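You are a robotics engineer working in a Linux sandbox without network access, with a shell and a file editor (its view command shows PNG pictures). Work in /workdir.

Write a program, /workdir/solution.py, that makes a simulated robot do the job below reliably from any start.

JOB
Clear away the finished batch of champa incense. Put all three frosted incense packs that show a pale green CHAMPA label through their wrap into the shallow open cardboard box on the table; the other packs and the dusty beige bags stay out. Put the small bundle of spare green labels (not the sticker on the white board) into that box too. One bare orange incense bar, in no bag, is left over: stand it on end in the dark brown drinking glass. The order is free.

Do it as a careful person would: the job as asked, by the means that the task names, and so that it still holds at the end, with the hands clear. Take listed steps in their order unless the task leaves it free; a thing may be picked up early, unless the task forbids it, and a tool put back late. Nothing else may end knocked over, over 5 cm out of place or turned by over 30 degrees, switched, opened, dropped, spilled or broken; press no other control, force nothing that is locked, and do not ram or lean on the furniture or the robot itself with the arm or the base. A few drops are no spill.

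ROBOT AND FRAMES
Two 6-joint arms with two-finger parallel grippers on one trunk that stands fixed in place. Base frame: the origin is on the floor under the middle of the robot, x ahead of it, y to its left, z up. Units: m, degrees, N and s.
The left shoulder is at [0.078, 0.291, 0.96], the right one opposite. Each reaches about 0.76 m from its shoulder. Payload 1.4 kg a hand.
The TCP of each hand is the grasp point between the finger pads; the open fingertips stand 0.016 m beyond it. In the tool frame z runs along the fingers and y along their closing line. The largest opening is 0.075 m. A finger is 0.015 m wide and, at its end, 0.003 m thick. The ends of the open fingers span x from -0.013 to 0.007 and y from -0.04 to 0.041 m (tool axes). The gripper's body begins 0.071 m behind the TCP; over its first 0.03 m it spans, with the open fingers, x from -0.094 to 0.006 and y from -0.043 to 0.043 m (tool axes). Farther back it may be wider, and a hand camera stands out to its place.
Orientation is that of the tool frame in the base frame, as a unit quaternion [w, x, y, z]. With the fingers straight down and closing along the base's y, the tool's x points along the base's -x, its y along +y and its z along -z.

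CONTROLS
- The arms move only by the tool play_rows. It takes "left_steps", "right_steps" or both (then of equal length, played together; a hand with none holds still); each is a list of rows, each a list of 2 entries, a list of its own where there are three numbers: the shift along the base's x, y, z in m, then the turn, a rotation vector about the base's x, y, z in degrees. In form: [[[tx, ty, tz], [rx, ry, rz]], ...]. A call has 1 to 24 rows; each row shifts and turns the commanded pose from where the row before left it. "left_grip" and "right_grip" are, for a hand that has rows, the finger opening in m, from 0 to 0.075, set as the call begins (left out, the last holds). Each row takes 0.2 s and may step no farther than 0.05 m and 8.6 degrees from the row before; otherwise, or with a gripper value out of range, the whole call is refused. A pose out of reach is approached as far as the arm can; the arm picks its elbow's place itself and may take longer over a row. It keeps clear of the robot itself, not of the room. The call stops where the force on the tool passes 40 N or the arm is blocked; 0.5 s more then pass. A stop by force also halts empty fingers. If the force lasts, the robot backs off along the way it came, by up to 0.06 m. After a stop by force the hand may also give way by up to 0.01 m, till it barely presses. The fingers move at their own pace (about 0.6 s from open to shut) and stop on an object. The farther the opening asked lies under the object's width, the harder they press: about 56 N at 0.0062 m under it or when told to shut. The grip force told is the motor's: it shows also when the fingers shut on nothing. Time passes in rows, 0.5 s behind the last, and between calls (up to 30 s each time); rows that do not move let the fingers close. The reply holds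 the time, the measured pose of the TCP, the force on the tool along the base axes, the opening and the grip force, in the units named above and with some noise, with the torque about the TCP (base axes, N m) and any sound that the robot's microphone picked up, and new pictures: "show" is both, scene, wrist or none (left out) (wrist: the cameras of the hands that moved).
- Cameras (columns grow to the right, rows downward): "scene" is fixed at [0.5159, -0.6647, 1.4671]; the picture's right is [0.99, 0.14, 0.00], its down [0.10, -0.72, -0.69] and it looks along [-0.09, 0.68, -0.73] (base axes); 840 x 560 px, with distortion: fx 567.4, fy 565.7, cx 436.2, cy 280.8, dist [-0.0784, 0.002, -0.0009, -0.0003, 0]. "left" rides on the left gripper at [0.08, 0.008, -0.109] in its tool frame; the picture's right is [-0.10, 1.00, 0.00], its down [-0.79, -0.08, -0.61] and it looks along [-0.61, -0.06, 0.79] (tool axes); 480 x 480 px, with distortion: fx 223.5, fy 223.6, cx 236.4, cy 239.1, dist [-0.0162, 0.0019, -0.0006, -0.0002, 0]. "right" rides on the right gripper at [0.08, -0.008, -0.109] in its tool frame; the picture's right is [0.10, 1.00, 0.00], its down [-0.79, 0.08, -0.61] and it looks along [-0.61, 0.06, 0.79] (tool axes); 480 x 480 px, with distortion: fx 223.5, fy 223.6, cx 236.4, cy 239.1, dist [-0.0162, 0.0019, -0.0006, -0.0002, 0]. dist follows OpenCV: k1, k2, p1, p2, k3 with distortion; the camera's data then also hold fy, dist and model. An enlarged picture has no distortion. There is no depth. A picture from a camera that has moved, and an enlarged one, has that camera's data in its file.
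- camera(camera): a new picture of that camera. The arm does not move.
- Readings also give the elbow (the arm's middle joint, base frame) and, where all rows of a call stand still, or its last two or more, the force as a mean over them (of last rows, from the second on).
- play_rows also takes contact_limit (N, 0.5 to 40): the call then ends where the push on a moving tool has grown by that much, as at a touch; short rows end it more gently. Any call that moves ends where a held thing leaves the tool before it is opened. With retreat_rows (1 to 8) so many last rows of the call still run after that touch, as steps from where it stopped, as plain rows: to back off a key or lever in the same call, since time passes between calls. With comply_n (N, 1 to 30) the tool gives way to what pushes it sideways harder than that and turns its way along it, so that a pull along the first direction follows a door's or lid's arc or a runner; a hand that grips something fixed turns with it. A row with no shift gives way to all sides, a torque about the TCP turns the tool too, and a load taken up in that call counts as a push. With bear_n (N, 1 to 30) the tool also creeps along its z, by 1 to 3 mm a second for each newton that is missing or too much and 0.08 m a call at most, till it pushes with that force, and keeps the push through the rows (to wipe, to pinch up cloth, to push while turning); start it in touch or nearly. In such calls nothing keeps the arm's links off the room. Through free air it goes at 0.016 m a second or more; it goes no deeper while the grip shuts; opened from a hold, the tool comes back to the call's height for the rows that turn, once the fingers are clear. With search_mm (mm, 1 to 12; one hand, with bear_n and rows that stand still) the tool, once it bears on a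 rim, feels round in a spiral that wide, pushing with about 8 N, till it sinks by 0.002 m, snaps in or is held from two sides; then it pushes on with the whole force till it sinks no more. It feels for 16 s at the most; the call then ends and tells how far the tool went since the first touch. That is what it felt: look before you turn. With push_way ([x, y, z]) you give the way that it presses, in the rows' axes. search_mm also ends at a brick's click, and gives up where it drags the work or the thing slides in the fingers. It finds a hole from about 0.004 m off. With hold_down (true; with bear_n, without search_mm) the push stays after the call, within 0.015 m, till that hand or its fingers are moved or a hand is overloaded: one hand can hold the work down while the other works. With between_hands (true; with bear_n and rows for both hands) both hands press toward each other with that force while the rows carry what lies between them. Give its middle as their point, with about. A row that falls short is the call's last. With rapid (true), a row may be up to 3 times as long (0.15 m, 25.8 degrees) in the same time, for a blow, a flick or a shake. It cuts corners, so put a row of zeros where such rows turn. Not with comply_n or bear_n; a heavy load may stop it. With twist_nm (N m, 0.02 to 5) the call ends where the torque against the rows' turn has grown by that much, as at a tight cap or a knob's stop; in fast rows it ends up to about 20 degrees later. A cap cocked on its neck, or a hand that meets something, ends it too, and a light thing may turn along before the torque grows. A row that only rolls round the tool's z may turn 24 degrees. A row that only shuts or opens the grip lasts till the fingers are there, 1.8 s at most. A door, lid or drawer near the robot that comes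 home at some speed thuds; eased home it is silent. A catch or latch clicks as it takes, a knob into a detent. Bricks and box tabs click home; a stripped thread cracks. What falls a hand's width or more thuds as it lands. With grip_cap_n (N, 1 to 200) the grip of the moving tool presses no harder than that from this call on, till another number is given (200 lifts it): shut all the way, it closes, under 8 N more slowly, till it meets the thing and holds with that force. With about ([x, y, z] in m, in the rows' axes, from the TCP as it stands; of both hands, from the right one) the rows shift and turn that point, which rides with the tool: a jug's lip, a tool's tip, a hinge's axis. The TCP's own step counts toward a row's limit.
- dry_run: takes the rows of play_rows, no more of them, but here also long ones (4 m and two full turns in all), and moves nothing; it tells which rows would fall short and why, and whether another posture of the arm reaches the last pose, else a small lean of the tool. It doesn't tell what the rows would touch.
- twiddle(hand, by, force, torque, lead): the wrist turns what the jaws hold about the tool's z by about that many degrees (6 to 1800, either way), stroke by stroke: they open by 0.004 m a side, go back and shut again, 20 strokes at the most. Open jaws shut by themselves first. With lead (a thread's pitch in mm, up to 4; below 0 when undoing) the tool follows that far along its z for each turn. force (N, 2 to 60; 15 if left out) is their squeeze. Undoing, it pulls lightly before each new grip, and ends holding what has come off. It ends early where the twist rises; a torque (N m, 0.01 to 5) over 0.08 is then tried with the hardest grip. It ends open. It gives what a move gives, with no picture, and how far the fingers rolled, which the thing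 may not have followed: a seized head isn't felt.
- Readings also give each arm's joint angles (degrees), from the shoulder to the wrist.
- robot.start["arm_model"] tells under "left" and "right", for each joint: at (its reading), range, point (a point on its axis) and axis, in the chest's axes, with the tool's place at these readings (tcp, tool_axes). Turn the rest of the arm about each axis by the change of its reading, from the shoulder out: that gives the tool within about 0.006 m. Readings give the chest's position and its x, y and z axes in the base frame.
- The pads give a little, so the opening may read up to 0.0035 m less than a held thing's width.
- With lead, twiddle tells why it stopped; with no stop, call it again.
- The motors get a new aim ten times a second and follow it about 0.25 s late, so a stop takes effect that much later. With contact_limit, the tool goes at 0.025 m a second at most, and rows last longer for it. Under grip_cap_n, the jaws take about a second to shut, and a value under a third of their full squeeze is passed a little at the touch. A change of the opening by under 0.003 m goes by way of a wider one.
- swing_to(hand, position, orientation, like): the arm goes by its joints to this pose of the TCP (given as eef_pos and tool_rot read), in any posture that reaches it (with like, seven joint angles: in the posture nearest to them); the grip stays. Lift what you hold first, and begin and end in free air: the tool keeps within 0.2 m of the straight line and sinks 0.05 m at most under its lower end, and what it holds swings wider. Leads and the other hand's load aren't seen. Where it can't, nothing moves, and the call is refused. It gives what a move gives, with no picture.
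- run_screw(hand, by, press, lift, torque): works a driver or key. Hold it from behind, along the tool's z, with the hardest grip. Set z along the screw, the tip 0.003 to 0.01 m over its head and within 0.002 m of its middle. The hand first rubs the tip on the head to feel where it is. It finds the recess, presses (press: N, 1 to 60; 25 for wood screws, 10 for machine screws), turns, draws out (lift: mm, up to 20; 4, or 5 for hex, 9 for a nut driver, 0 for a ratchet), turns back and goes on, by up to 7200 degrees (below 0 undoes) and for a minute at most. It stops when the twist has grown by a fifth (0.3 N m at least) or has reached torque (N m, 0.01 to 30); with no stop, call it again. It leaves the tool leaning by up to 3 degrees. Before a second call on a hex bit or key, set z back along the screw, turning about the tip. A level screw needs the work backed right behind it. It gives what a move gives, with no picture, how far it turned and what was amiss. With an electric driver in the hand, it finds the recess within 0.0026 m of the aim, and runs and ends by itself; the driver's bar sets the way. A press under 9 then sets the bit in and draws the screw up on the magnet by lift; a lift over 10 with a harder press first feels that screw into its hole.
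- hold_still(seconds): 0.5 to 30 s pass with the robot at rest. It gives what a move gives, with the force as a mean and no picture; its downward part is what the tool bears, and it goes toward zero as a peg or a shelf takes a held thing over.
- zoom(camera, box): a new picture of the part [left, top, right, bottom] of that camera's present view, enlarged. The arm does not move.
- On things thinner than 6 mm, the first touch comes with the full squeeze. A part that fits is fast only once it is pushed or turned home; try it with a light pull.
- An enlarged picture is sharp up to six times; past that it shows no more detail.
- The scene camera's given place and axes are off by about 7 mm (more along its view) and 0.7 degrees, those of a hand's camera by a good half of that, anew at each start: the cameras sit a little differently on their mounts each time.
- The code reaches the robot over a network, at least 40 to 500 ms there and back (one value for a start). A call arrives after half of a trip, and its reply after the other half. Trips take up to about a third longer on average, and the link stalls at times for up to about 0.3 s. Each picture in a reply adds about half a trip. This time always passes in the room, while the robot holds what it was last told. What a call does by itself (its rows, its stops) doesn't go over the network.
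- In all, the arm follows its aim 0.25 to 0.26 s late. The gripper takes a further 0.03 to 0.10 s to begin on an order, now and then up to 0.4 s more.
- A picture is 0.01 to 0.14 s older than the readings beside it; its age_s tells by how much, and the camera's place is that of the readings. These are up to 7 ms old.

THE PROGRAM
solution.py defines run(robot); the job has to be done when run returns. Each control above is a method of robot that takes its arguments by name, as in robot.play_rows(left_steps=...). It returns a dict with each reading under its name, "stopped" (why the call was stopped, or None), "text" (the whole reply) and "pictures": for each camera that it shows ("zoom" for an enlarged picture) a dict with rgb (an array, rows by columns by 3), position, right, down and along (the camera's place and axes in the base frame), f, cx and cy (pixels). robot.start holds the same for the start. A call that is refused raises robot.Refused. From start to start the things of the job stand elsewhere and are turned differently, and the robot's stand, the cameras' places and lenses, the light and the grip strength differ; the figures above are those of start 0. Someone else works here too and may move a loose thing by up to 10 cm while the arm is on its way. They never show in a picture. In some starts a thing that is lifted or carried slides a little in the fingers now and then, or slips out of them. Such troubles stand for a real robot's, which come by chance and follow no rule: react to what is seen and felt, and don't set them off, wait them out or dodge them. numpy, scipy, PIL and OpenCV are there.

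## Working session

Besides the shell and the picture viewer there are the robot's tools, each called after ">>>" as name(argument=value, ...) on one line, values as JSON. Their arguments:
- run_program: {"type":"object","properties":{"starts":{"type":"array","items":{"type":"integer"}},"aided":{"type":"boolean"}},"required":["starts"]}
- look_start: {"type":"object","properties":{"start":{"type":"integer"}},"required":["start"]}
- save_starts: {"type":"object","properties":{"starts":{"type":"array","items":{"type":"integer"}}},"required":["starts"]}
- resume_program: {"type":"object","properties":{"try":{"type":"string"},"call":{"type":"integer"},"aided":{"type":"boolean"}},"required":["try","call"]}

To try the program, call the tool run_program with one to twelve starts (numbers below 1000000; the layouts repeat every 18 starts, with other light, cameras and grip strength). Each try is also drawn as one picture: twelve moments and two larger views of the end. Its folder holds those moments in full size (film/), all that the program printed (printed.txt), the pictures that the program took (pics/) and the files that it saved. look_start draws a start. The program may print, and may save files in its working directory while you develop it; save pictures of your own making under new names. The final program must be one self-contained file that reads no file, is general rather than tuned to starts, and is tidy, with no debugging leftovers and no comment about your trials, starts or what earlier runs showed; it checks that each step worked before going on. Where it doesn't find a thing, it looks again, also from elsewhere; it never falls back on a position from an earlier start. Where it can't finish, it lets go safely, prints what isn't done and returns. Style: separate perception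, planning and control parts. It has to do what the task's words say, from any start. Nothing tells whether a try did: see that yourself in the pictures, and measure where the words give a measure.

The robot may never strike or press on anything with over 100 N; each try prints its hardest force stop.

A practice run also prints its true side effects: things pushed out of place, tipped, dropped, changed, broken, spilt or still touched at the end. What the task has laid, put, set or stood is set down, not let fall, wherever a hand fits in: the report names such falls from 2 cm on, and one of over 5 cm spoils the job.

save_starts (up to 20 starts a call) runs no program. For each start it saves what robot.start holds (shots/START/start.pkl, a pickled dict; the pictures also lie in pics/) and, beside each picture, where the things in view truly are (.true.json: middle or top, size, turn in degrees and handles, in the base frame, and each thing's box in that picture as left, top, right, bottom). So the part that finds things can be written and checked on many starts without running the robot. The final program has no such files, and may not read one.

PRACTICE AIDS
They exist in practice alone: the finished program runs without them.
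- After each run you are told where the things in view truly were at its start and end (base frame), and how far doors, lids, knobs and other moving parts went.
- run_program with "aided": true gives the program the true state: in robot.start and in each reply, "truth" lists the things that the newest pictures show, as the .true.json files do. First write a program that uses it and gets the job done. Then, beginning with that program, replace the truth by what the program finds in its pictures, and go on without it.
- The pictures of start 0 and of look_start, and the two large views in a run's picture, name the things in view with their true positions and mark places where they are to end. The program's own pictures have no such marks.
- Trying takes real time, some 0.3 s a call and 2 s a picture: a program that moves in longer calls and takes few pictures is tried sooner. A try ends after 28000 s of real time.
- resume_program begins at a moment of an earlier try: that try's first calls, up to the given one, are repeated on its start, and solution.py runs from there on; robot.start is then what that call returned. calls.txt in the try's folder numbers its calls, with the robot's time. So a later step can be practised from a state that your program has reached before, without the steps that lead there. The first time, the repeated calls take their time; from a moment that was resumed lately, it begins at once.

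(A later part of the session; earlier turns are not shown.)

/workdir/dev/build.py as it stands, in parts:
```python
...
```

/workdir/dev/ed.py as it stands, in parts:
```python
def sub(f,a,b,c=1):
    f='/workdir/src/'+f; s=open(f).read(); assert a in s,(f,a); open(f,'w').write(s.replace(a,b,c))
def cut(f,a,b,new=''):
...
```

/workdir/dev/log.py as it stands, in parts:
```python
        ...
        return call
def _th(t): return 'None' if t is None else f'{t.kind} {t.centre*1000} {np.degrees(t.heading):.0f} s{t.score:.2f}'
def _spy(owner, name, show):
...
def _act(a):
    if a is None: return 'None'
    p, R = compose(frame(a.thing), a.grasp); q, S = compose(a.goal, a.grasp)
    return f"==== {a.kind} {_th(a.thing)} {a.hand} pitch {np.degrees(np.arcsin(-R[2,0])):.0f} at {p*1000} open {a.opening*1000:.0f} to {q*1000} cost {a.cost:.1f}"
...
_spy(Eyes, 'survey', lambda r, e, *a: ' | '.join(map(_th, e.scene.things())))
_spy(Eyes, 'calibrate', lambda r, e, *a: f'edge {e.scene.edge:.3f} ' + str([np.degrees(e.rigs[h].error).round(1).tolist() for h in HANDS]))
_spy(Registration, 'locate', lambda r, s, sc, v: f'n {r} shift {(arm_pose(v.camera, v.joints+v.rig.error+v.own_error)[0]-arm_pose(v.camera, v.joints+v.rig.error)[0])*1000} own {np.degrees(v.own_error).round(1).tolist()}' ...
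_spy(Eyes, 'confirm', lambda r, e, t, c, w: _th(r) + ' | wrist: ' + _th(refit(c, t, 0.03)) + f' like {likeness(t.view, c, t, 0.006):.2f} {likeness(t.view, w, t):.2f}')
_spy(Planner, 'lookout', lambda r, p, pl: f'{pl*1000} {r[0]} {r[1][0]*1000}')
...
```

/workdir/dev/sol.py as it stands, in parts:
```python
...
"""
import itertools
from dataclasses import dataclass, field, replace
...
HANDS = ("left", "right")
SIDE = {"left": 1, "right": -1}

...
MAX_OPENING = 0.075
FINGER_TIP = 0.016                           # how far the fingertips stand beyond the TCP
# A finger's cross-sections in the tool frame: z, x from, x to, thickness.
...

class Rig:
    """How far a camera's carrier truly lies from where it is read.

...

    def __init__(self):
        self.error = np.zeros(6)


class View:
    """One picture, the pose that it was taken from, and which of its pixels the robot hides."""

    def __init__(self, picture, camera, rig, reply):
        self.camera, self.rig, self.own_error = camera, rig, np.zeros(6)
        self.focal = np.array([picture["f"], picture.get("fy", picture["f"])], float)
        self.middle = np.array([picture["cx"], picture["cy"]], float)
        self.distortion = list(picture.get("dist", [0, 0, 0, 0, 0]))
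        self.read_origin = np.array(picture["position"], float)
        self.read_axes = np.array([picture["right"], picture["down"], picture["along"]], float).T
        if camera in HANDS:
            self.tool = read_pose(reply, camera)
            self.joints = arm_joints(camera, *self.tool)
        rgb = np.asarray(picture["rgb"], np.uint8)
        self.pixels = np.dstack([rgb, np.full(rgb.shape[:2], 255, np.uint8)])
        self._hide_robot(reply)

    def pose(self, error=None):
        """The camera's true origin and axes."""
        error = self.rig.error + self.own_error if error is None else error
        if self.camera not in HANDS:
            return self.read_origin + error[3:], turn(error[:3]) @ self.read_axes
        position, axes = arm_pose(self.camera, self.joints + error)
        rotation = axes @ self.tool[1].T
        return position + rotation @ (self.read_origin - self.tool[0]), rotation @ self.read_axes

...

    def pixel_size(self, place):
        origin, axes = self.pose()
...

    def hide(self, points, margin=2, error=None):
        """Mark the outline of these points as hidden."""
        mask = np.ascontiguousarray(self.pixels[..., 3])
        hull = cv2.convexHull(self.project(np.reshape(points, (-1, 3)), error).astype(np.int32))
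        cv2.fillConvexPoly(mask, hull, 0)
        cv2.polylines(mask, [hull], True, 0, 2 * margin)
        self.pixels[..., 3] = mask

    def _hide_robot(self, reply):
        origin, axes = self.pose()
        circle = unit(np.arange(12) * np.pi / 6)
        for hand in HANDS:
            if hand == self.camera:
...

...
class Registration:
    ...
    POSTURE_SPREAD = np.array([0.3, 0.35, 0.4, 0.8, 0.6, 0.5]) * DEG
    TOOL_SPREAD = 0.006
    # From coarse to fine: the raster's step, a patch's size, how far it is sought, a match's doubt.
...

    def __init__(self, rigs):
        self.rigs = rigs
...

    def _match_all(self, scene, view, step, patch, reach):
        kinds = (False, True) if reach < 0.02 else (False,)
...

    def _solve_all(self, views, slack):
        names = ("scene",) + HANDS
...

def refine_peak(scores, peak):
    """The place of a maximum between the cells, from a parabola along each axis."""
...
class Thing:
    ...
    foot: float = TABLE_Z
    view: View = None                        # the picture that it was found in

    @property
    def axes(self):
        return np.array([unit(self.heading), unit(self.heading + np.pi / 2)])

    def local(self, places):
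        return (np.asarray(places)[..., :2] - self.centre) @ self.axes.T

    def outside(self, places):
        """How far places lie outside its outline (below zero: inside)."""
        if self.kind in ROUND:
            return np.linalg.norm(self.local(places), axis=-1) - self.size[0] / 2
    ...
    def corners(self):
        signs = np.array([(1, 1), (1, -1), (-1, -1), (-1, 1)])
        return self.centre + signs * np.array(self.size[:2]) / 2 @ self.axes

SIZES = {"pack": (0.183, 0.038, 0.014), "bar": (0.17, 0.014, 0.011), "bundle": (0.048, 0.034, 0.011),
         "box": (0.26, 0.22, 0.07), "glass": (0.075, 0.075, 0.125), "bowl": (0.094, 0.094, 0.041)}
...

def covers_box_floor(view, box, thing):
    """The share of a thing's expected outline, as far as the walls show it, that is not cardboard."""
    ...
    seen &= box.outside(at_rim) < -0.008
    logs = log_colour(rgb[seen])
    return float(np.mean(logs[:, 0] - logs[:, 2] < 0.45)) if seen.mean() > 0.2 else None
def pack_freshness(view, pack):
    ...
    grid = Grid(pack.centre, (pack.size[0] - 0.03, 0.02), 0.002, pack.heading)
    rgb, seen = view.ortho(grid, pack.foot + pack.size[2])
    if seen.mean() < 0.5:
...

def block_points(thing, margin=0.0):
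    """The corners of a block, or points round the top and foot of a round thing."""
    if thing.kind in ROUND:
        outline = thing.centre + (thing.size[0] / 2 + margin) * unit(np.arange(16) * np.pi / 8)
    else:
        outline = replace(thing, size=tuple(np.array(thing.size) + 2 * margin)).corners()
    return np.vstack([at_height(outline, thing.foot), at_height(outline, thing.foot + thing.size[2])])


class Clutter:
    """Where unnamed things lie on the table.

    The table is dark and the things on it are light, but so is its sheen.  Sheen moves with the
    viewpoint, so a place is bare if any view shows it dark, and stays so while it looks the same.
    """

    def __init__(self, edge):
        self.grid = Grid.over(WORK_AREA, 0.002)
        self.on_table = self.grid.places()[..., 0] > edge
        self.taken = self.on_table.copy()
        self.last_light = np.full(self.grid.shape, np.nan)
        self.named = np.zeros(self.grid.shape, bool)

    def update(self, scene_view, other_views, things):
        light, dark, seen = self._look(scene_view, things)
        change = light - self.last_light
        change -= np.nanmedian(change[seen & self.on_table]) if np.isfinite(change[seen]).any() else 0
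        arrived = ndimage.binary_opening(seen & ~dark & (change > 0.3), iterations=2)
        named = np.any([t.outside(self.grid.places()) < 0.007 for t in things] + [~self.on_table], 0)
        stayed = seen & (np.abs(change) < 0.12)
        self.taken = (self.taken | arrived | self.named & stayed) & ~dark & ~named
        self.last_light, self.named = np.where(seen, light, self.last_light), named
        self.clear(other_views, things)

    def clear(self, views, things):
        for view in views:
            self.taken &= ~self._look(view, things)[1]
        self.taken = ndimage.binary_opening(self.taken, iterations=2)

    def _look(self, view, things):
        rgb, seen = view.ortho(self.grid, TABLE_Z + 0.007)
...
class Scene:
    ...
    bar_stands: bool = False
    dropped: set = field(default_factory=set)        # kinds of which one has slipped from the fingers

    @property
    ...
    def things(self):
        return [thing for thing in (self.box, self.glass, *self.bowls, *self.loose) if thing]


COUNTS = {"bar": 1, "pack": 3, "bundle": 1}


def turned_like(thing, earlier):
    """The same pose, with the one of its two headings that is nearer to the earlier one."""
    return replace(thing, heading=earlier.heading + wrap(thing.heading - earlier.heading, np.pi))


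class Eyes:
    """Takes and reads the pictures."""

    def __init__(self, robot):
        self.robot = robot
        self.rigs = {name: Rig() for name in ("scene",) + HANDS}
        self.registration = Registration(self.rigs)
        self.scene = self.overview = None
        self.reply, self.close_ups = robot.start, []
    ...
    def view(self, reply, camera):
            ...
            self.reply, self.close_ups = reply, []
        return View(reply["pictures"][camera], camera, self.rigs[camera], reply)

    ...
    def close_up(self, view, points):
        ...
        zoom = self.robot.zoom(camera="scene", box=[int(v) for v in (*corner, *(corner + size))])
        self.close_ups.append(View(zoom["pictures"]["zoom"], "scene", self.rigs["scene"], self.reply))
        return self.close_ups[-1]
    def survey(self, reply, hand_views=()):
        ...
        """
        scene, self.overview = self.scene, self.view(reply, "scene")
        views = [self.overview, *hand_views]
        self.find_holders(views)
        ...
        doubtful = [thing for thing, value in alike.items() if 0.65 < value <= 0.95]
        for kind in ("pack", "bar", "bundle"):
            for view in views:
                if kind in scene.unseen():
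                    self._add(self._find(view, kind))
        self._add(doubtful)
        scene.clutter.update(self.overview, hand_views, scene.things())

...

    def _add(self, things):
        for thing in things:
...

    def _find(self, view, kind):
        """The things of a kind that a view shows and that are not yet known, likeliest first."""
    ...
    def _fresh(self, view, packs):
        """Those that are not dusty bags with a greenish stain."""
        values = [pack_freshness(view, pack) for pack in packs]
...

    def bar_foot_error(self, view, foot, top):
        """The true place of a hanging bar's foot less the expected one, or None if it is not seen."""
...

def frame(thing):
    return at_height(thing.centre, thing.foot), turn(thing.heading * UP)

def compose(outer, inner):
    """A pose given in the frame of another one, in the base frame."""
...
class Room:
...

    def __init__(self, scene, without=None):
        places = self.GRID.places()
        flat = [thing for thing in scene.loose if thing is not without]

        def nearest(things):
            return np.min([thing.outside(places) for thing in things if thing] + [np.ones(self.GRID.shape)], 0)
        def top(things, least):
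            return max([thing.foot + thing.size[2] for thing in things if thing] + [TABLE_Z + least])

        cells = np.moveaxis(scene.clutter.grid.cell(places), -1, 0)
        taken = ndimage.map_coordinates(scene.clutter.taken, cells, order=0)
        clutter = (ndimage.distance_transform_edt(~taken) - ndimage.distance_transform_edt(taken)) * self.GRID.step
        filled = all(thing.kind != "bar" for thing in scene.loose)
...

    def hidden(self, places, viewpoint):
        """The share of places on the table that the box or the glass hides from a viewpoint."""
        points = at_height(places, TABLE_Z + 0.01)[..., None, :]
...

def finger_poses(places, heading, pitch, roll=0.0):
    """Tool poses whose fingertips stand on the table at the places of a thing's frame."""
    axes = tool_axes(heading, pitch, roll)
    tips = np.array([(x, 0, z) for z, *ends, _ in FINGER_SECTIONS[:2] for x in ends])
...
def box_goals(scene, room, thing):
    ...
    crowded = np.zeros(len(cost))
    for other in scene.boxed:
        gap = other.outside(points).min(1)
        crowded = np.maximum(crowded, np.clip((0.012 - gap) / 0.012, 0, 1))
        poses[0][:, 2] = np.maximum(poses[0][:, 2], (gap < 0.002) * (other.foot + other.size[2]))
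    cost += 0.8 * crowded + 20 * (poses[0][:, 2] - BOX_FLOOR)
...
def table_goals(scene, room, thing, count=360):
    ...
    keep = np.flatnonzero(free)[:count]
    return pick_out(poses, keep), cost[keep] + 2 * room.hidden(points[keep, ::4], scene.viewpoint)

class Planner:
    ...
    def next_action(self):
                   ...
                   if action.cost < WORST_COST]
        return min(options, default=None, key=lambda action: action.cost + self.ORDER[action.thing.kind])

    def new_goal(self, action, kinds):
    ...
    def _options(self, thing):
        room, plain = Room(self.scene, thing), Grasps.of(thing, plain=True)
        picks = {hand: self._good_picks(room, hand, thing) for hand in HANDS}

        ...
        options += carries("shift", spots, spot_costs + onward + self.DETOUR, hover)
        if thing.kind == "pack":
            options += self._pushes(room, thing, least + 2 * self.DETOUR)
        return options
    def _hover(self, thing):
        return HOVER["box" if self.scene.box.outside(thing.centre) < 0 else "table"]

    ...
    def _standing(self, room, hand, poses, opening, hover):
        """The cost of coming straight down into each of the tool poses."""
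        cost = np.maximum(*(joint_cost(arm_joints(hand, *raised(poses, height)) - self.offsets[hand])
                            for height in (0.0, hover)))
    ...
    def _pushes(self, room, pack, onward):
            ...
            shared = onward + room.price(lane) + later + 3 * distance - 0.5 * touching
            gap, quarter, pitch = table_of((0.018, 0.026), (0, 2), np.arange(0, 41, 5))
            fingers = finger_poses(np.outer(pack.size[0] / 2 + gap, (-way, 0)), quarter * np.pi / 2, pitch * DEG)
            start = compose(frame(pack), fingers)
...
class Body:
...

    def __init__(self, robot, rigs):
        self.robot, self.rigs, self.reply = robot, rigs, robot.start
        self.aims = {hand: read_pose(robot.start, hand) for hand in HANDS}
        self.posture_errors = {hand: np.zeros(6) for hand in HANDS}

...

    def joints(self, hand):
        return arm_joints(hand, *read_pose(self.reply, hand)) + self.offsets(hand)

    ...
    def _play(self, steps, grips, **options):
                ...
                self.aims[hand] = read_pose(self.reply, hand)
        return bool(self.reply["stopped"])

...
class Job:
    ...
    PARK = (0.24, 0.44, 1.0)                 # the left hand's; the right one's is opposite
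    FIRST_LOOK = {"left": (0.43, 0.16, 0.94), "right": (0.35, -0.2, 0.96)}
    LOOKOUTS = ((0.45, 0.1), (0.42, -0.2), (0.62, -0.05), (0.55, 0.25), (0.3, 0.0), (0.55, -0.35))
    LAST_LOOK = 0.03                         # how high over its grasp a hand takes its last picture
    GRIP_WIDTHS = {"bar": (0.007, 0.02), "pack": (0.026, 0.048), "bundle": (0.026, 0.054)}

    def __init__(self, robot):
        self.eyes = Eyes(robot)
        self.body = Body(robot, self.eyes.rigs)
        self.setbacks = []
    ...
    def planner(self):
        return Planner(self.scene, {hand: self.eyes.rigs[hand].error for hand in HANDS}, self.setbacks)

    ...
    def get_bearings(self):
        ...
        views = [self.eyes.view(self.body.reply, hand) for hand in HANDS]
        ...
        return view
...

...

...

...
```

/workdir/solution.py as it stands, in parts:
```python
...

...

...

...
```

```bash
cd /workdir; rm -rf /workdir/dev/src_012; cp -r src dev/src_012; cd dev; cat > /tmp/e.py <<'E'
from ed import *
# ---------- views: a view carries its whole error ----------
cut(V,'class Rig:','class View:')
cut(V,'class View:','        self.focal','''class View:
    """One picture, the pose that it was taken from, and which of its pixels the robot hides.

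    `error` tells how far the camera truly lies from where it is read.  For the scene camera it is
    a rotation vector and a shift; for a hand's camera it is an offset of each joint of its arm.
    """

    def __init__(self, picture, camera, error, reply):
        self.camera, self.error = camera, error
''')
sub(V,'error = self.rig.error + self.own_error if error is None else error','error = self.error if error is None else error')
sub(V,'''    def pixel_size(self, place):''','''    def painted(self, values):
        """The same view with a grey picture of values from 0 to 1 in place of its own."""
        other = copy.copy(self)
        other.pixels = np.dstack([np.clip(255 * values, 0, 255).astype(np.uint8)] * 3 + [self.pixels[..., 3]])
        return other

    def pixel_size(self, place):''')
cut(V,'''        """Mark the outline of these points as hidden."""''','    def _hide_robot','''        """Mark the outline of these points as hidden."""
        self.pixels[self.covered(points, margin, error), 3] = 0

    def covered(self, points, margin, error=None):
        """The pixels within the outline of these points."""
        mask = np.zeros(self.pixels.shape[:2], np.uint8)
        hull = cv2.convexHull(self.project(np.reshape(points, (-1, 3)), error).astype(np.int32))
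        cv2.fillConvexPoly(mask, hull, 1)
        return cv2.polylines(mask, [hull], True, 1, 2 * margin) > 0

''')
cut(V,'    def __init__(self, rigs):','    def _match_all','''    def __init__(self):
        self.errors = {camera: np.zeros(6) for camera in CAMERAS}
        self.matches = {}                    # hand view -> (scene view, both views' rays, which are bare)

    def calibrate(self, scene, views):
        """Find the errors of all three cameras from a scene picture and hand pictures."""
        for *level, slack in self.LEVELS:
            for view in views:
                self._match_all(scene, view, *level)
            self._solve_all(scene, views, slack)

    def locate(self, scene, view):
        """Find the error of one hand picture against the scene camera; a sure one improves its arm's."""
        usual, spread = self.errors[view.camera], 3 * self.POSTURE_SPREAD
        for *level, slack in self.LEVELS[1:2] + self.LEVELS[1:]:
            self._match_all(scene, view, *level)

            def residuals(scaled):
                return np.r_[scaled, self._strain(view, scene.error, usual + scaled * spread, slack)]

            view.error = usual + spread * least_squares(residuals, (view.error - usual) / spread, max_nfev=30).x
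        support = self._support(view)
        if support < 10:
            view.error = usual
        elif support >= 25:
            self.errors[view.camera] = (usual + view.error) / 2
        return support

''')
cut(V,'    def _solve_all','def refine_peak','''    def _solve_all(self, scene, views, slack):
        spread = np.array([self.SCENE_SPREAD] + [self.ARM_SPREAD] * 2 + [self.POSTURE_SPREAD] * len(views))
        arms = [CAMERAS.index(view.camera) for view in views]

        def residuals(scaled):
            errors = scaled.reshape(-1, 6) * spread
            parts = [scaled]
            for view, error in zip(views, errors[arms] + errors[3:]):
                parts.append((arm_pose(view.camera, view.joints + error)[0] - view.tool[0]) / self.TOOL_SPREAD)
                parts.append(self._strain(view, errors[0], error, slack))
            return np.concatenate(parts)

        start = np.array([self.errors[c] for c in CAMERAS] + [v.error - self.errors[v.camera] for v in views])
        errors = least_squares(residuals, (start / spread).ravel(), max_nfev=30).x.reshape(-1, 6) * spread
        self.errors.update(zip(CAMERAS, errors))
        for view, error in zip([scene, *views], [errors[0], *(errors[arms] + errors[3:])]):
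            view.error = error

    def _support(self, view):
        """How many of a hand picture's matches fit the solution."""
        misses = self._misses(view, self.errors["scene"], view.error, 0.0015)
        return int((np.linalg.norm(misses, axis=1) < 1.5).sum())


''')
sub(V,'TOOL_SPREAD = 0.006','TOOL_SPREAD = 0.009')
sub(G,'SIDE = {','CAMERAS = ("scene",) + HANDS\nSIDE = {')
sub('00_head.py','import itertools','import copy\nimport itertools')

# ---------- things ----------
sub(T,'''    view: View = None                        # the picture that it was found in
''','''    view: View = None                        # the picture that it was found in
    tilt: float = 0.0                        # how steeply it rises along its heading, if it leans on something
''')
sub(T,'''    def local(self, places):''','''    @property
    def frame(self):
        """The pose of its own frame, whose origin is the middle of its underside."""
        return at_height(self.centre, self.foot), turn(self.heading * UP) @ turn([0, -self.tilt, 0])

    @property
    def top(self):
        return self.foot + self.size[2] + self.size[0] / 2 * abs(np.sin(self.tilt))

    def local(self, places):''')
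cut(T,'def covers_box_floor','    logs = log_colour(rgb[seen])','''def screened(points, viewpoint, holders):
    """Whether the wall of one of these open, upright things stands between each point and a viewpoint."""
    behind = np.zeros(points.shape[:-1], bool)
    for holder in holders:
        below = (holder.top - points[..., 2:]) / (viewpoint[2] - points[..., 2:])
        along = np.array([holder.outside(points + share * below * (viewpoint - points)) for share in (0, 0.3, 0.7, 1)])
        behind |= (below[..., 0] > 0) & (along.min(0) < 0.002) & (along.max(0) > -0.008)
    return behind


def covers_box_floor(view, box, thing):
    """The share of a thing's expected outline, as far as the walls show it, that is not cardboard."""
    grid = Grid(thing.centre, np.array(thing.size[:2]) + 0.02, 0.002, thing.heading)
    rgb, seen = view.ortho(grid, thing.top)
    seen &= ~screened(at_height(grid.places(), thing.top), view.pose()[0], [box])
''')
sub(T,'''view.ortho(grid, pack.foot + pack.size[2])''','view.ortho(grid, pack.top)')
cut(T,'def block_points','class Clutter','''def block_points(thing, margin=0.0):
    """The corners of a block, or points round the top and foot of a round thing."""
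    half = np.array(thing.size[:2]) / 2 + margin
    outline = half * (unit(np.arange(16) * np.pi / 8) if thing.kind in ROUND else CORNERS)
    position, axes = thing.frame
    return position + np.vstack([at_height(outline, 0.0), at_height(outline, thing.size[2])]) @ axes.T


def arrivals(before, after, taken):
    """The later of two scene views, light where something has arrived since a thing was taken away."""
    earlier, later = (cv2.GaussianBlur(log_colour(v.pixels[..., :3].astype(np.float32)), (0, 0), 0.8)
                      for v in (before, after))
    red, green, blue = np.moveaxis(later - earlier - np.median(later - earlier, (0, 1)), -1, 0)
    light = (red + green + blue) / 3
    change = np.sqrt(light ** 2 + (red - blue) ** 2 + 4 * (green - red) ** 2)
    shaded = (light < 0) * np.minimum(-light, 0.2)
    values = np.where(after.covered(block_points(taken), 1), (0.7 - change) / 0.3, (change - shaded - 0.08) / 0.25)
    return after.painted(values * (before.pixels[..., 3] > 0))


def paleness(view):
    """A view that is light where something is pale, which neither the table nor cardboard is."""
    blue = log_colour(view.pixels[..., 2].astype(np.float32))
    return view.painted(1 + (blue - np.percentile(blue[view.pixels[..., 3] > 0], 99)) / 1.2)


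def resting(poses, length, ground):
    """The height of the middle and the tilt with which a rod settles at each pose (x, y, heading)."""
    along, tilts = np.linspace(-0.5, 0.5, int(length / 0.004)) * length, np.arange(-48, 49, 2) * DEG
    heights = ground(poses[:, None, :2] + along[:, None] * unit(poses[:, None, 2])).astype(np.float32)
    rises = np.where(np.abs(along) <= length / 2 * np.cos(tilts)[:, None], np.outer(np.tan(tilts), along), np.inf)
    middles = np.array([(heights - rise).max(1) for rise in rises.astype(np.float32)])
    return middles.min(0), tilts[middles.argmin(0)]


def outline_scores(view, size, poses, ground, holders, reach):
    """How much lighter a view is just inside the outline of a block at each pose than just outside."""
    foot, tilt = resting(poses, size[0], ground)
    middle, origin = at_height(poses, foot + size[2] / 2), view.pose()[0]
    axes = np.stack([at_height(np.cos(tilt)[:, None] * unit(poses[:, 2]), np.sin(tilt)),
                     at_height(unit(poses[:, 2] + np.pi / 2), 0.0)], 1)
    sight = (origin - middle)[:, None]
    slant = np.abs(dot(axes, sight)) / np.maximum(dot(np.cross(axes[:, :1], axes[:, 1:]), sight), 0.1)
    half = (np.array(size[:2]) + size[2] * slant)[:, None] / 2
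    rim = np.array([(a, s) for a in np.linspace(-0.8, 0.8, 7) for s in (-1, 1)]
                   + [(s, a) for a in (-0.4, 0, 0.4) for s in (-1, 1)])
    outward = np.trunc(rim)
    points = middle[:, None] + np.concatenate([rim * half - outward * np.minimum(reach, half),
                                               rim * half + outward * reach], 1) @ axes
    grey, seen = view.sample(points)
    (inner, outer), seen = np.split(grey[..., 0] / 255, 2, 1), seen & ~screened(points, origin, holders)
    inner_seen, outer_seen = np.split(seen, 2, 1)
    return (inner_seen * (inner - np.where(outer_seen, outer, 0.5))).mean(1), foot, tilt


def find_fallen(view, thing, ground, holders, wanted):
    """The pose of a thing that shows light in a view, at one of the `wanted` places, however it lies."""
    random, grid = np.random.default_rng(0), Grid.over(WORK_AREA, 0.004)
    grey, seen = view.ortho(grid, TABLE_Z + 0.015)
    places = grid.places()[ndimage.binary_opening(seen & (grey[..., 0] > 150)) & wanted(grid.places())]
    if not len(places):
        return None
    poses = np.c_[random.choice(places, 9000) + random.normal(0, 0.012, (9000, 2)), random.uniform(0, np.pi, 9000)]
    for spread in (0.012, 0.008, 0.005, 0.003, 0.002, 0.001):
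        scores, foot, tilt = outline_scores(view, thing.size, poses, ground, holders, max(spread, 0.003))
        order = np.argsort(-scores * wanted(poses[:, :2]))
        k = order[0]
        best = replace(thing, centre=poses[k, :2], heading=poses[k, 2], score=float(scores[k]), foot=float(foot[k]),
                       tilt=tilt[k])
        poses = np.repeat(poses[order[:30]], 50, 0)
        poses += random.normal(0, spread, poses.shape) * [1, 1, 2 / thing.size[0]] * random.random((len(poses), 1))
    return best if best.score > 0.3 else None


''')
cut(T,'        signs = np.array([(1, 1)','SIZES = {','''        return self.centre + CORNERS * np.array(self.size[:2]) / 2 @ self.axes


CORNERS = np.array([(1, 1), (1, -1), (-1, -1), (-1, 1)])
''')
sub(T,'''    def update(self, scene_view''','''    def taken_at(self, places):
        return ndimage.map_coordinates(self.taken, np.moveaxis(self.grid.cell(places), -1, 0), order=0)

    def update(self, scene_view''')

# ---------- survey ----------
sub(S,'''    dropped: set = field(default_factory=set)        # kinds of which one has slipped from the fingers
''','''    dropped: list = field(default_factory=list)      # those that have slipped from the fingers and are not yet found
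''')
sub(S,'''        return [thing for thing in (self.box, self.glass, *self.bowls, *self.loose) if thing]
''','''        return [thing for thing in (self.box, self.glass, *self.bowls, *self.loose) if thing]

    def out_of_sight(self, places):
        """Whether the box or the glass hides places on the table from the scene camera."""
        holders = [holder for holder in (self.box, self.glass) if holder]
        return screened(at_height(places, TABLE_Z + 0.01), self.viewpoint, holders)

    def ground(self):
        """A function that tells for places how high whatever lies or stands there reaches."""
        grid = self.clutter.grid
        places, within_box = grid.places(), -self.box.outside(grid.places())
        heights = TABLE_Z + SIZES["pack"][2] * (self.clutter.taken & ~self.out_of_sight(places))
        heights = np.select([within_box > BOX_WALL, within_box > 0], [BOX_FLOOR, self.box.top], heights)
        for thing in self.bowls + self.loose + self.boxed:
            heights = np.maximum(heights, thing.top * (thing.outside(places) < 0))
        return lambda at: ndimage.map_coordinates(heights, np.moveaxis(grid.cell(at), -1, 0), order=0, mode="nearest")
''')
sub(S,'''        self.rigs = {name: Rig() for name in ("scene",) + HANDS}
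        self.registration = Registration(self.rigs)
''','''        self.registration = Registration()
        self.errors = self.registration.errors
''')
sub(S,'camera, self.rigs[camera], reply)','camera, self.errors[camera], reply)')
sub(S,'"scene", self.rigs["scene"], self.reply)','"scene", view.error, self.reply)')
sub(S,'''        scene, self.overview = self.scene, self.view(reply, "scene")
''','''        scene, before, self.overview = self.scene, self.overview, self.view(reply, "scene")
''')
sub(S,'''        for kind in ("pack", "bar", "bundle"):
            for view in views:
                if kind in scene.unseen():
                    self._add(self._find(view, kind))
        self._add(doubtful)
''','''        for thing in scene.dropped[-1:]:
            self._find_dropped(thing, arrivals(before, self.overview, thing), doubtful)
        for kind in ("pack", "bar", "bundle"):
            for view in views:
                if kind in scene.unseen():
                    self._add(self._find(view, kind))
        self._add(doubtful)
        for thing, view in itertools.product(scene.dropped, hand_views):
            if thing.kind != "bar" and thing.kind in scene.unseen():
                self._add(self._fallen(thing, view, paleness(view), scene.out_of_sight))
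        scene.dropped = [thing for thing in scene.dropped if thing.kind in scene.unseen()]
''')
cut(S,'    def _add(self, things):','    def _find(self, view, kind)','''    def _find_dropped(self, thing, news, doubtful):
        """Find what has just slipped from the fingers by what is new in the scene picture."""
        scene = self.scene
        if thing.kind == "bar":
            mouth = replace(scene.glass, foot=scene.glass.top - 0.02, size=(0.06, 0.06, 0.06))
            filled = news.pixels[news.covered(block_points(mouth), 1), 0].mean() > 0.05 * 255
            scene.bar_stands = filled and self.bar_is_in_glass(self.overview)
        self._add(self._fallen(thing, self.overview, news, lambda places: places[..., 0] > scene.edge))

    def _fallen(self, thing, view, marked, wanted):
        found = find_fallen(marked, thing, self.scene.ground(), (self.scene.box, self.scene.glass), wanted)
        return [replace(found, view=view, fallen=True)] if found else []

    def _add(self, things):
        for thing in things:
            if thing.kind in self.scene.unseen() and self._is_new(thing):
                self.scene.loose.append(thing)

    def _is_new(self, thing):
        """Whether this is not a part of something known; only what was dropped may lie on or in that."""
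        scene = self.scene
        if any(overlap(thing, other) and thing.foot < other.top - 0.005
               for other in scene.loose + scene.boxed if other.kind == thing.kind):
            return False
        return any(other.kind == thing.kind for other in scene.dropped) or all(
            other.outside(thing.centre) > 0 for other in scene.things() if other is not scene.glass)

''')
sub(S,'arrivals(before, self.overview, thing), doubtful)','arrivals(before, self.overview, thing))')
sub(S,'def _find_dropped(self, thing, news, doubtful)','def _find_dropped(self, thing, news)')
sub(T,'''leans on something
''','''leans on something
    fallen: bool = False                     # whether it was found by its outline alone, after a slip
''')
cut(S,'        """Those that are not dusty bags','    def bar_foot_error','''        """Those that are not dusty bags with a greenish stain, in this view or in the scene camera's."""
        values = [pack_freshness(view, pack) for pack in packs]
        best = max([self.freshest.get(view.camera, -1)] + [v for v, p in zip(values, packs) if p.score > 0.5])
        self.freshest[view.camera] = best
        return [pack for pack, value in zip(packs, values) if value > best - 0.15 and (
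            view is self.overview or self.scene.out_of_sight(pack.spine()).any()
            or pack_freshness(self.overview, pack) > self.freshest.get("scene", -1) - 0.15)]

    def confirm(self, thing, close, whole, unmoved):
        """The exact pose of a thing that a hand hovers over, or None if it is no longer there.

        If it is known to be `unmoved`, a large difference is the hand's own and is made up for.
        """
        found = refit(close, thing, 0.03)
        if found and found.score > 0.6 * thing.score:
            along, across = thing.local(found.centre)
            clear = found.score > 0.9 * thing.score and not thing.fallen
            if abs(along) < 0.016 and abs(across) < 0.012 or clear and unmoved:
                share = 1.0 if thing.kind == "bundle" else 0.5
                return replace(thing, centre=thing.centre + [share * along, across] @ thing.axes,
                               heading=turned_like(found, thing).heading)
            if clear:
                return None
        alike = max(likeness(thing.view, close, thing, 0.006), likeness(thing.view, whole, thing) - 0.2)
        return thing if unmoved or alike > 0.45 else None

''')

# ---------- planning ----------
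cut(P,'def frame(thing):','def compose')
import re
for f in (P,J):
    s=open('/workdir/src/'+f).read()
    s=s.replace('frame(found or thing)','found.frame')
    s=re.sub(r'\bframe\(([a-z_.]+)\)',r'\1.frame',s); open('/workdir/src/'+f,'w').write(s)
sub(P,'[thing.foot + thing.size[2] for thing in things if thing]','[thing.top for thing in things if thing]')
sub(P,'''        cells = np.moveaxis(scene.clutter.grid.cell(places), -1, 0)
        taken = ndimage.map_coordinates(scene.clutter.taken, cells, order=0)
''','''        taken = scene.clutter.taken_at(places)
''')
cut(P,'\n    def hidden(self, places, viewpoint):','\n\ndef finger_poses')
sub(P,'2 * room.hidden(points[keep, ::4], scene.viewpoint)','2 * scene.out_of_sight(points[keep, ::4]).mean(1)')
sub(P,'''    for other in scene.boxed:
        gap''','''    for other in scene.boxed + [other for other in scene.loose if other is not thing]:
        gap''')
sub(P,'(gap < 0.002) * (other.foot + other.size[2]))','(gap < 0.002) * other.top)')
sub(P,'''        flat = [thing for thing in scene.loose if thing is not without]
''','''        flat = [thing for thing in scene.loose if thing is not without]
        flat += scene.boxed if picking else []
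''')
sub(P,'def __init__(self, scene, without=None):','def __init__(self, scene, without=None, picking=False):')
sub(P,'picks = {hand: self._good_picks(room, hand, thing) for hand in HANDS}','''around = Room(self.scene, thing, picking=True) if thing.foot > TABLE_Z else room
        picks = {hand: self._good_picks(around, hand, thing) for hand in HANDS}''')
sub(P,'''        return min(options, default=None, key=lambda action: action.cost + self.ORDER[action.thing.kind])''',
'''        return min(options, default=None,
                   key=lambda action: action.cost + (-4.0 if action.thing.fallen else self.ORDER[action.thing.kind]))''')
sub(P,'''        return HOVER["box" if self.scene.box.outside(thing.centre) < 0 else "table"]''','''        return HOVER["box" if self.scene.box.outside(thing.spine()).min() < 0 else "table"]''')
sub(P,'''        if thing.kind == "pack":
            options +=''','''        if thing.kind == "pack" and thing.foot == TABLE_Z:
            options +=''')
sub(P,'''            gap, quarter, pitch = table_of((0.018, 0.026), (0, 2), np.arange(0, 41, 5))
''','''            gap, quarter, pitch = table_of((0.018, 0.026), range(0, 4, 1 if pack.fallen else 2), np.arange(0, 41, 5))
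''')
sub(T,'''    return middles.min(0), tilts''','''    return middles.min(0).astype(float).round(4), tilts''')

# ---------- control ----------
sub(C,'''    def __init__(self, robot, rigs):
        self.robot, self.rigs, self.reply = robot, rigs, robot.start
''','''    def __init__(self, robot):
        self.robot, self.reply = robot, robot.start
''')
cut(C,'        self.posture_errors =','    def joints','''        self.offsets = {hand: np.zeros(6) for hand in HANDS}       # true joint angles less their readings

''')
sub(C,'self.offsets(hand)','self.offsets[hand]',9)
sub(C,'''        return bool(self.reply["stopped"])''','''        if "left the tool" in (self.reply["stopped"] or ""):
            raise Trouble("it has slipped from the fingers")
        return bool(self.reply["stopped"])''')

# ---------- job ----------
sub(J,'Body(robot, self.eyes.rigs)','Body(robot)')
sub(J,'{hand: self.eyes.rigs[hand].error for hand in HANDS}','self.eyes.errors')
sub(J,'self.body.posture_errors[hand] = view.own_error','self.body.offsets[hand] = view.error')
sub(J,'self.body.posture_errors[hand] = np.zeros(6)','self.body.offsets[hand] = self.eyes.errors[hand]')
sub(J,'self.body.offsets(hand)','self.body.offsets[hand]')
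sub(J,'''    FIRST_LOOK = {"left": (0.43, 0.16, 0.94), "right": (0.35, -0.2, 0.96)}
''','''    FIRST_LOOKS = ({"left": (0.43, 0.16, 0.94), "right": (0.35, -0.2, 0.96)},
                   {"left": (0.36, 0.36, 0.95), "right": (0.43, -0.01, 0.95)})
''')
cut(J,'        reply = self.move_both({h: (np.array(self.FIRST_LOOK','        reply = self.move_both({hand: self.park_pose','''        for places in self.FIRST_LOOKS:
            reply = self.move_both({hand: (np.array(places[hand]), tool_axes(0.0)) for hand in HANDS}, "wrist")
            views += [self.eyes.view(reply, hand) for hand in HANDS]
''')
cut(J,'        close.own_error =','    def push','''        close.error = self.body.offsets[hand]
        unmoved = any(np.linalg.norm(thing.centre - centre) < 0.006 for centre in self.unconfirmed)
        found = self.eyes.confirm(thing, close, self.eyes.view(reply, "scene"), unmoved)
        if found is None:
            self.unconfirmed.append(thing.centre)
            raise Trouble("it is not where it was seen")
        return compose(found.frame, action.grasp)

''')
sub(J,'''        if thing.kind in self.scene.dropped and thing.kind in self.scene.unseen():
            self.look_at(self.scene.box.centre)
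''','''        away = self.scene.box.centre - self.scene.viewpoint[:2]
        for distance in (0.14, -0.04):
            if thing in self.scene.dropped:
                self.look_at(self.scene.box.centre + distance * away / np.linalg.norm(away))
''')
sub(J,'self.scene.dropped.add(self.held.thing.kind)','self.scene.dropped.append(self.held.thing)')
sub(J,'''        if self.body.touch_down(hand, pose, 0.014) > 0.013:
            raise Trouble("the fingers have not got down beside it")
        if not least <''','''        if action.thing.fallen:
            least, most = LEAST_GRIP, 0.056
        if self.body.touch_down(hand, pose, 0.005 if action.thing.foot > BOX_FLOOR else 0.014) > 0.013:
            raise Trouble("the fingers have not got down beside it")
        if not least <''')
sub(J,'self.body.width(self.held.hand) < self.GRIP_WIDTHS[self.held.thing.kind][0]','self.body.width(self.held.hand) < LEAST_GRIP')
sub(J,'"bar": (0.007, 0.02)','"bar": (LEAST_GRIP, 0.02)')
sub(G,'FINGER_TIP = ','LEAST_GRIP = 0.007                           # fingers that read less hold nothing\nFINGER_TIP = ')
sub(J,'heading=heading, foot=position[2])','heading=heading, foot=position[2], tilt=0.0)')
E
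PYTHONPATH=. python /tmp/e.py && python build.py && python - <<'E'
from sol import *
for h,p in (("left",(0.36,0.36,0.95)),("right",(0.43,-0.01,0.95)),("left",(0.43, 0.16, 0.94))):
    print(h,np.degrees(arm_joints(h,np.array(p),tool_axes(0.0))).round())
E
grep -n "rig\|own_error\|frame(" sol.py | grep -v "origin\|right\|upright"
```

```text
left [-10.  17.  92.  71.  90. -10.]
right [35. nan nan nan 90. 35.]
left [19. 39. 62. 79. 90. 19.]
472:    def frame(self):
```

```bash
cd /workdir/dev; python - <<'E'
from sol import *
for h,p,hd,pi in (("left",(0.42,0.36,0.95),0,20),("left",(0.46,0.34,0.95),0,20),("right",(0.48,-0.02,0.95),30,20),("right",(0.46,-0.03,0.95),0,20),("right",(0.47,-0.04,0.95),0,20),("right",(0.49,-0.03,0.95),0,25),("right",(0.44,-0.04,0.95),0,15),("left",(0.43, 0.16, 0.94),0,0)):
    print(h,p,hd,pi,np.degrees(arm_joints(h,np.array(p),tool_axes(hd*DEG,pi*DEG))).round())
E
```

```text
left (0.42, 0.36, 0.95) 0 20 [-10.  12.  98.  50.  87.  -9.]
left (0.46, 0.34, 0.95) 0 20 [-6. 20. 88. 52. 88. -6.]
right (0.48, -0.02, 0.95) 30 20 [34. 49. 42. 69. 91.  4.]
right (0.46, -0.03, 0.95) 0 20 [ 35.  43.  52.  68. 101.  33.]
right (0.47, -0.04, 0.95) 0 20 [ 33.  44.  51.  69. 101.  32.]
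right (0.49, -0.03, 0.95) 0 25 [ 34.  45.  49.  65. 104.  31.]
right (0.44, -0.04, 0.95) 0 15 [34. 41. 54. 72. 98. 33.]
left (0.43, 0.16, 0.94) 0 0 [19. 39. 62. 79. 90. 19.]
```

```bash
cd /workdir/dev; cat > /tmp/e.py <<'E'
from ed import *
cut(T,'def arrivals(','def resting(','''def arrivals(before, after, taken):
    """The later of two scene views, light where a thing has come to lie that was taken from its place."""
    earlier, later = (cv2.GaussianBlur(log_colour(view.pixels[..., 0 if taken.kind == "bar" else 2]), (0, 0), 0.8)
                      for view in (before, after))
    gain = later - earlier - np.median(later - earlier)
    values = (gain + np.where(after.covered(block_points(taken), 1), 0.55, -0.06)) / 0.3
    return after.painted(values * (before.pixels[..., 3] > 0))


def paleness(view):
    """A view that is light where something is pale, which neither the table nor cardboard is."""
    blue = log_colour(view.pixels[..., 2])
    return view.painted(1 + (blue - np.percentile(blue[view.pixels[..., 3] > 0], 99)) / 1.2)


''')
sub(S,"dropped: list = field(default_factory=list)      # those that have slipped from the fingers and are not yet found","dropped: dict = field(default_factory=dict)      # for each kind the last thing that has slipped from the fingers")
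cut(S,'    def survey(self','        alike = {','''    def survey(self, reply, hand_views=(), slipped=None):
        """Take stock in a scene picture with the arms out of the way, and in hand pictures.

        What looks as it did is kept, and the rest is sought all over the table.
        """
        scene, before, self.overview = self.scene, self.overview, self.view(reply, "scene")
        views = [self.overview, *hand_views]
        self.find_holders(views)
        self._find_bowls(views)
        if slipped:
            self._find_slipped(slipped, arrivals(before, self.overview, slipped))
''')
cut(S,'        for thing in scene.dropped[-1:]:','        for kind in ("pack"')
cut(S,'        for thing, view in itertools.product(scene.dropped','        scene.clutter.update','''        for thing, view in itertools.product(scene.dropped.values(), views):
            if thing.kind != "bar" and thing.kind in scene.unseen():
                self._add(self._find_fallen(thing, view, paleness(view), scene.unexplained))
''')
cut(S,'    def _find_dropped','    def _add(','''    def _find_slipped(self, thing, news):
        """Find what has just slipped from the fingers by what is new in the scene picture."""
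        scene = self.scene
        if thing.kind == "bar":
            mouth = replace(scene.glass, foot=scene.glass.top - 0.02, size=(0.06, 0.06, 0.06))
            filled = news.pixels[news.covered(block_points(mouth), 1), 0].mean() > 0.05 * 255
            scene.bar_stands = bool(filled) and self.bar_is_in_glass(self.overview)
        self._add(self._find_fallen(thing, self.overview, news, lambda places: places[..., 0] > scene.edge))

    def _find_fallen(self, thing, view, marked, wanted):
        found = find_fallen(marked, thing, self.scene.ground(), (self.scene.box, self.scene.glass), wanted)
        return [replace(found, view=view, fallen=True)] if found else []

''')
sub(S,'any(other.kind == thing.kind for other in scene.dropped) or all(','thing.kind in scene.dropped or all(')
sub(S,'''    def ground(self):''','''    def unexplained(self, places):
        """Whether places are on the table and nothing is known to lie there."""
        free = (places[..., 0] > self.edge) & (self.out_of_sight(places) | ~self.clutter.taken_at(places))
        return np.all([free] + [thing.outside(places) > 0 for thing in self.bowls + self.loose + self.boxed], 0)

    def ground(self):''')
sub(J,'self.scene.dropped.append(self.held.thing)','self.scene.dropped[self.held.thing.kind] = self.held.thing')
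sub(J,'''        self.eyes.survey(reply)
        away =''','''        slipped = thing if self.scene.dropped.get(thing.kind) is thing else None
        self.eyes.survey(reply, slipped=slipped)
        away =''')
sub(J,'if thing in self.scene.dropped:','if slipped and thing.kind in self.scene.unseen():')
cut(J,'    FIRST_LOOKS =','    LOOKOUTS','''    # The tools' forward lean and their places for the pictures that the cameras are calibrated by.
    FIRST_LOOKS = ((0.0, {"left": (0.43, 0.16, 0.94), "right": (0.35, -0.2, 0.96)}),
                   (20 * DEG, {"left": (0.46, 0.34, 0.95), "right": (0.46, -0.03, 0.95)}))
''')
sub(J,'for places in self.FIRST_LOOKS','for pitch, places in self.FIRST_LOOKS')
sub(J,'''            reply = self.move_both({hand: (np.array(places[hand]), tool_axes(0.0)) for hand in HANDS}, "wrist")''','''            reply = self.move_both({h: (np.array(places[h]), tool_axes(0.0, pitch)) for h in HANDS}, "wrist")''')
sub(V,'    return np.log(rgb + 6.0)','    return np.log(np.asarray(rgb, np.float32) + 6)')

s=open('log.py').read()
s=s.replace("np.degrees(e.rigs[h].error)","np.degrees(e.errors[h])").replace("frame(a.thing)","a.thing.frame")
i=s.index("_spy(Registration, 'locate'"); j=s.index("\n",i)
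s=s[:i]+'''_loc = Registration.locate
def _locate(s, sc, v):
    e = v.error; r = _loc(s, sc, v); _say(f'locate n {r} shift {(arm_pose(v.camera, v.joints+v.error)[0]-arm_pose(v.camera, v.joints+e)[0])*1000} own {np.degrees(v.error-e).round(1).tolist()}'); return r
Registration.locate = _locate
_spy(None, 'find_fallen', lambda r, v, *a: f'{v.camera} {_th(r)}')'''+s[j:]
s=s.replace("lambda r, e, t, c, w:","lambda r, e, t, c, w, u:").replace("s{t.score:.2f}'","s{t.score:.2f}' + (f' z{t.foot*1000:.0f} tilt {np.degrees(t.tilt):.0f}' if t.foot != TABLE_Z else '') + ' F' * t.fallen")
open('log.py','w').write(s)
E
PYTHONPATH=. python /tmp/e.py; cat > slip.py <<'E'
# practice only: lets go of the held thing at a random moment of some carries
_rng = np.random.default_rng()
_left = [2]; _plan = [None]
_carry0, _play0 = Job.carry, Body._play
def _carry(job, hand):
    first = job.held.hover > 0
    _plan[0] = None
    if first and _left[0] and _rng.random() < (0.15 if job.held.thing.fallen else 0.55 if job.held.kind == 'put' else 0.2):
        _plan[0] = dict(call=int(_rng.choice([1, 1, 1, 1, 1, 2])), n=0)
    try: return _carry0(job, hand)
    finally: _plan[0] = None
def _play(body, steps, grips, **o):
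    p = _plan[0]
    if p is None: return _play0(body, steps, grips, **o)
    p['n'] += 1
    if p['n'] - 1 != p['call']: return _play0(body, steps, grips, **o)
    (hand, rows), = steps.items(); _plan[0] = None; _left[0] -= 1
    k = int(_rng.integers(1, max(2, len(rows) - 1)))
    _play0(body, {hand: rows[:k]}, {})
    _say('#### INJECT call', p['call'], 'row', k, 'of', len(rows))
    _play0(body, {hand: rows[k:k + 2] or [Body.STILL]}, {hand: min(body.width(hand) + 0.012, 0.075)})
    _play0(body, {hand: [Body.STILL]}, {hand: 0.0})
    raise Trouble('it has slipped from the fingers')
Job.carry, Body._play = _carry, _play
Job.MOST_SETBACKS = 6
Job.MOST_ACTIONS = 18
E
python build.py log.py slip.py; cat > rep.py <<'E'
"""replay a recorded run through the present code (moves are ignored), printing the trace"""
import sys,os
sys.path.insert(0,'/workdir'); from replay import *
log=load_run(sys.argv[1]); os.chdir('/tmp')
import solution as S
if len(sys.argv)>3: exec(sys.argv[3])
try: S.run(Replay(log,int(sys.argv[2])))
except Done: pass
E
python build.py log.py; time python rep.py 012_start72 97 "S.Job.FIRST_LOOKS=S.Job.FIRST_LOOKS[:1]; S.Body.TOUCHES=S.Body.TOUCHES" ; grep -v '^   #' /tmp/trace.txt | cut -c1-260 | tail -40
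```

```text
ction)
    ~~~~~~~~~~~~^^^^^^^^
  File "/workdir/solution.py", line 1900, in attempt
    pose = self.approach(action)
  File "/workdir/solution.py", line 1930, in approach
    close = self.eyes.view(reply, hand)
  File "/workdir/solution.py", line 1097, in view
    return View(reply["pictures"][camera], camera, self.errors[camera], reply)
                ~~~~~~~~~~~~~~~~~^^^^^^^^
KeyError: 'left'

find_holders box [ 404. -206.] 70 s0.57 glass [614. -41.] 0 s0.80
confirm bar [410.  73.] -31 s0.85 | wrist: bar [408.  74.] -31 s0.80 like 0.69 0.99
touch_down height -6.9 off [-2.  6. -7.]
find_holders box [ 404. -207.] 70 s0.52 glass [614. -41.] 0 s0.84
find_bar_foot [-4. -2.  4.] s0.85 expected foot [613. -53. 925.] top [ 616.  -48. 1095.]
find_bar_foot [-1. -6.  1.] s0.87 expected foot [619. -43. 909.] top [ 621.  -39. 1079.]
touch_down height -8.3 off [ 5.  7. -8.]
find_holders box [ 404. -206.] 70 s0.56 glass [614. -41.] 0 s0.73
bar_in_glass 0.79
find_holders box [ 404. -206.] 70 s0.57 glass [614. -41.] 0 s0.73
survey box [ 404. -206.] 70 s0.57 | glass [614. -41.] 0 s0.73 | bowl [ 414. -467.] 0 s0.90 | bowl [652. 234.] 0 s0.74 | pack [477. 154.] -7 s0.87 | pack [466. 195.] -7 s0.83 | bundle [672. 141.] -71 s0.85
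next_action ==== push pack [466. 195.] -7 s0.83 left pitch 20 at [570. 182. 766.] open 8 to [457. 196. 766.] cost 2.6
locate n 46 shift [-1. -2. -2.] own [-0.1, -0.1, 0.5, -0.6, -1.3, -0.3]
find_holders box [ 404. -206.] 70 s0.56 glass [614. -41.] 0 s0.72
confirm pack [466. 195.] -7 s0.83 | wrist: pack [489. 190.] -3 s0.31 like 0.75 -1.00
touch_down height 3.8 off [-107.   13.    4.]
find_holders box [ 404. -206.] 70 s0.57 glass [614. -41.] 0 s0.72
survey box [ 404. -206.] 70 s0.57 | glass [614. -41.] 0 s0.72 | bowl [ 414. -466.] 0 s0.90 | bowl [653. 235.] 0 s0.74 | bundle [672. 141.] -71 s0.85 | pack [477. 154.] -7 s0.87
next_action ==== shift pack [477. 154.] -7 s0.87 left pitch 3 at [474. 154. 766.] open 69 to [405.  16. 766.] cost 1.4
locate n 30 shift [ 2. -1.  2.] own [0.1, -0.3, -0.2, -0.2, 0.2, 0.2]
find_holders box [ 404. -206.] 70 s0.57 glass [614. -41.] 0 s0.72
Traceback (most recent call last):
  File "/workdir/solution.py", line 2116, in run
    try: _run(_Rec(robot))
         ~~~~^^^^^^^^^^^^^
  File "/workdir/solution.py", line 2063, in run
    job.work()
    ~~~~~~~~^^
  File "/workdir/solution.py", line 1821, in work
    self.attempt(action)
    ~~~~~~~~~~~~^^^^^^^^
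  File "/workdir/solution.py", line 1900, in attempt
    pose = self.approach(action)
  File "/workdir/solution.py", line 1930, in approach
    close = self.eyes.view(reply, hand)
  File "/workdir/solution.py", line 1097, in view
    return View(reply["pictures"][camera], camera, self.errors[camera], reply)
                ~~~~~~~~~~~~~~~~~^^^^^^^^
KeyError: 'left'

real	0m59.560s
user	0m59.829s
sys	0m1.346s
```

```bash
cd /workdir/dev; python build.py; cat > t34.py <<'E'
"""the survey after each slip of a run, against the truth"""
import sys,time
from sol import *
import sol
from replay import *
np.set_printoptions(precision=0,suppress=True,linewidth=200)
def th(t): return f'{t.kind} {t.centre*1000} {np.degrees(t.heading):.0f} s{t.score:.2f} z{t.foot*1000:.0f} tilt{np.degrees(t.tilt):.0f}'+' F'*t.fallen
class Stub(Replay): pass
def parked(rep): return 'scene' in rep.get('pictures',{}) and all(abs(rep[h+'_eef_pos'][1])>0.4 for h in HANDS)
def setup(log):
    r=Stub(log); e=Eyes(r); n0=next(n for n,(_,k,rep) in enumerate(log) if n and parked(rep)); r.n=n0
    views=[e.view(log[n][2],h) for n in range(n0) for h in HANDS]
    e.calibrate(log[n0][2],views); e.survey(log[n0][2],views[::-1]); return r,e,n0
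if __name__=='__main__':
    log=load_run(sys.argv[1]); r,e,n0=setup(log); a,b=int(sys.argv[2]),int(sys.argv[3]); xy=np.array(eval(sys.argv[4]))/1000
    e.scene.loose=[]; r.n=a; e.survey(log[a][2]); print([th(t) for t in e.scene.loose])
    t=min(e.scene.loose,key=lambda t:np.linalg.norm(t.centre-xy)); e.scene.loose.remove(t); e.scene.dropped[t.kind]=t
    before=e.overview; r.n=b; t0=time.time(); e.survey(log[b][2],slipped=t); print(time.time()-t0,[th(t) for t in e.scene.loose])
    cv2.imwrite('/workdir/pics/v.png',np.hstack([arrivals(before,e.overview,t).pixels[...,:3],paleness(e.overview).pixels[...,:3]]))
    e.scene.loose=[x for x in e.scene.loose if not x.fallen]
    print([th(x) for x in e._find_fallen(t,e.overview,paleness(e.overview),e.scene.unexplained)])
E
python t34.py 012_start72 78 91 "396,40"
```

```text
['pack [394.  40.] 1 s0.91 z750 tilt0', 'pack [375. 206.] -6 s0.80 z750 tilt0', 'bundle [672. 141.] -71 s0.85 z750 tilt0']
3.995561122894287 ['pack [375. 206.] -6 s0.80 z750 tilt0', 'bundle [672. 141.] -71 s0.85 z750 tilt0', 'pack [378.  20.] 22 s0.87 z750 tilt0 F', 'pack [ 429. -231.] 71 s0.80 z754 tilt0']
['pack [380.  21.] 23 s0.65 z750 tilt0 F']
```

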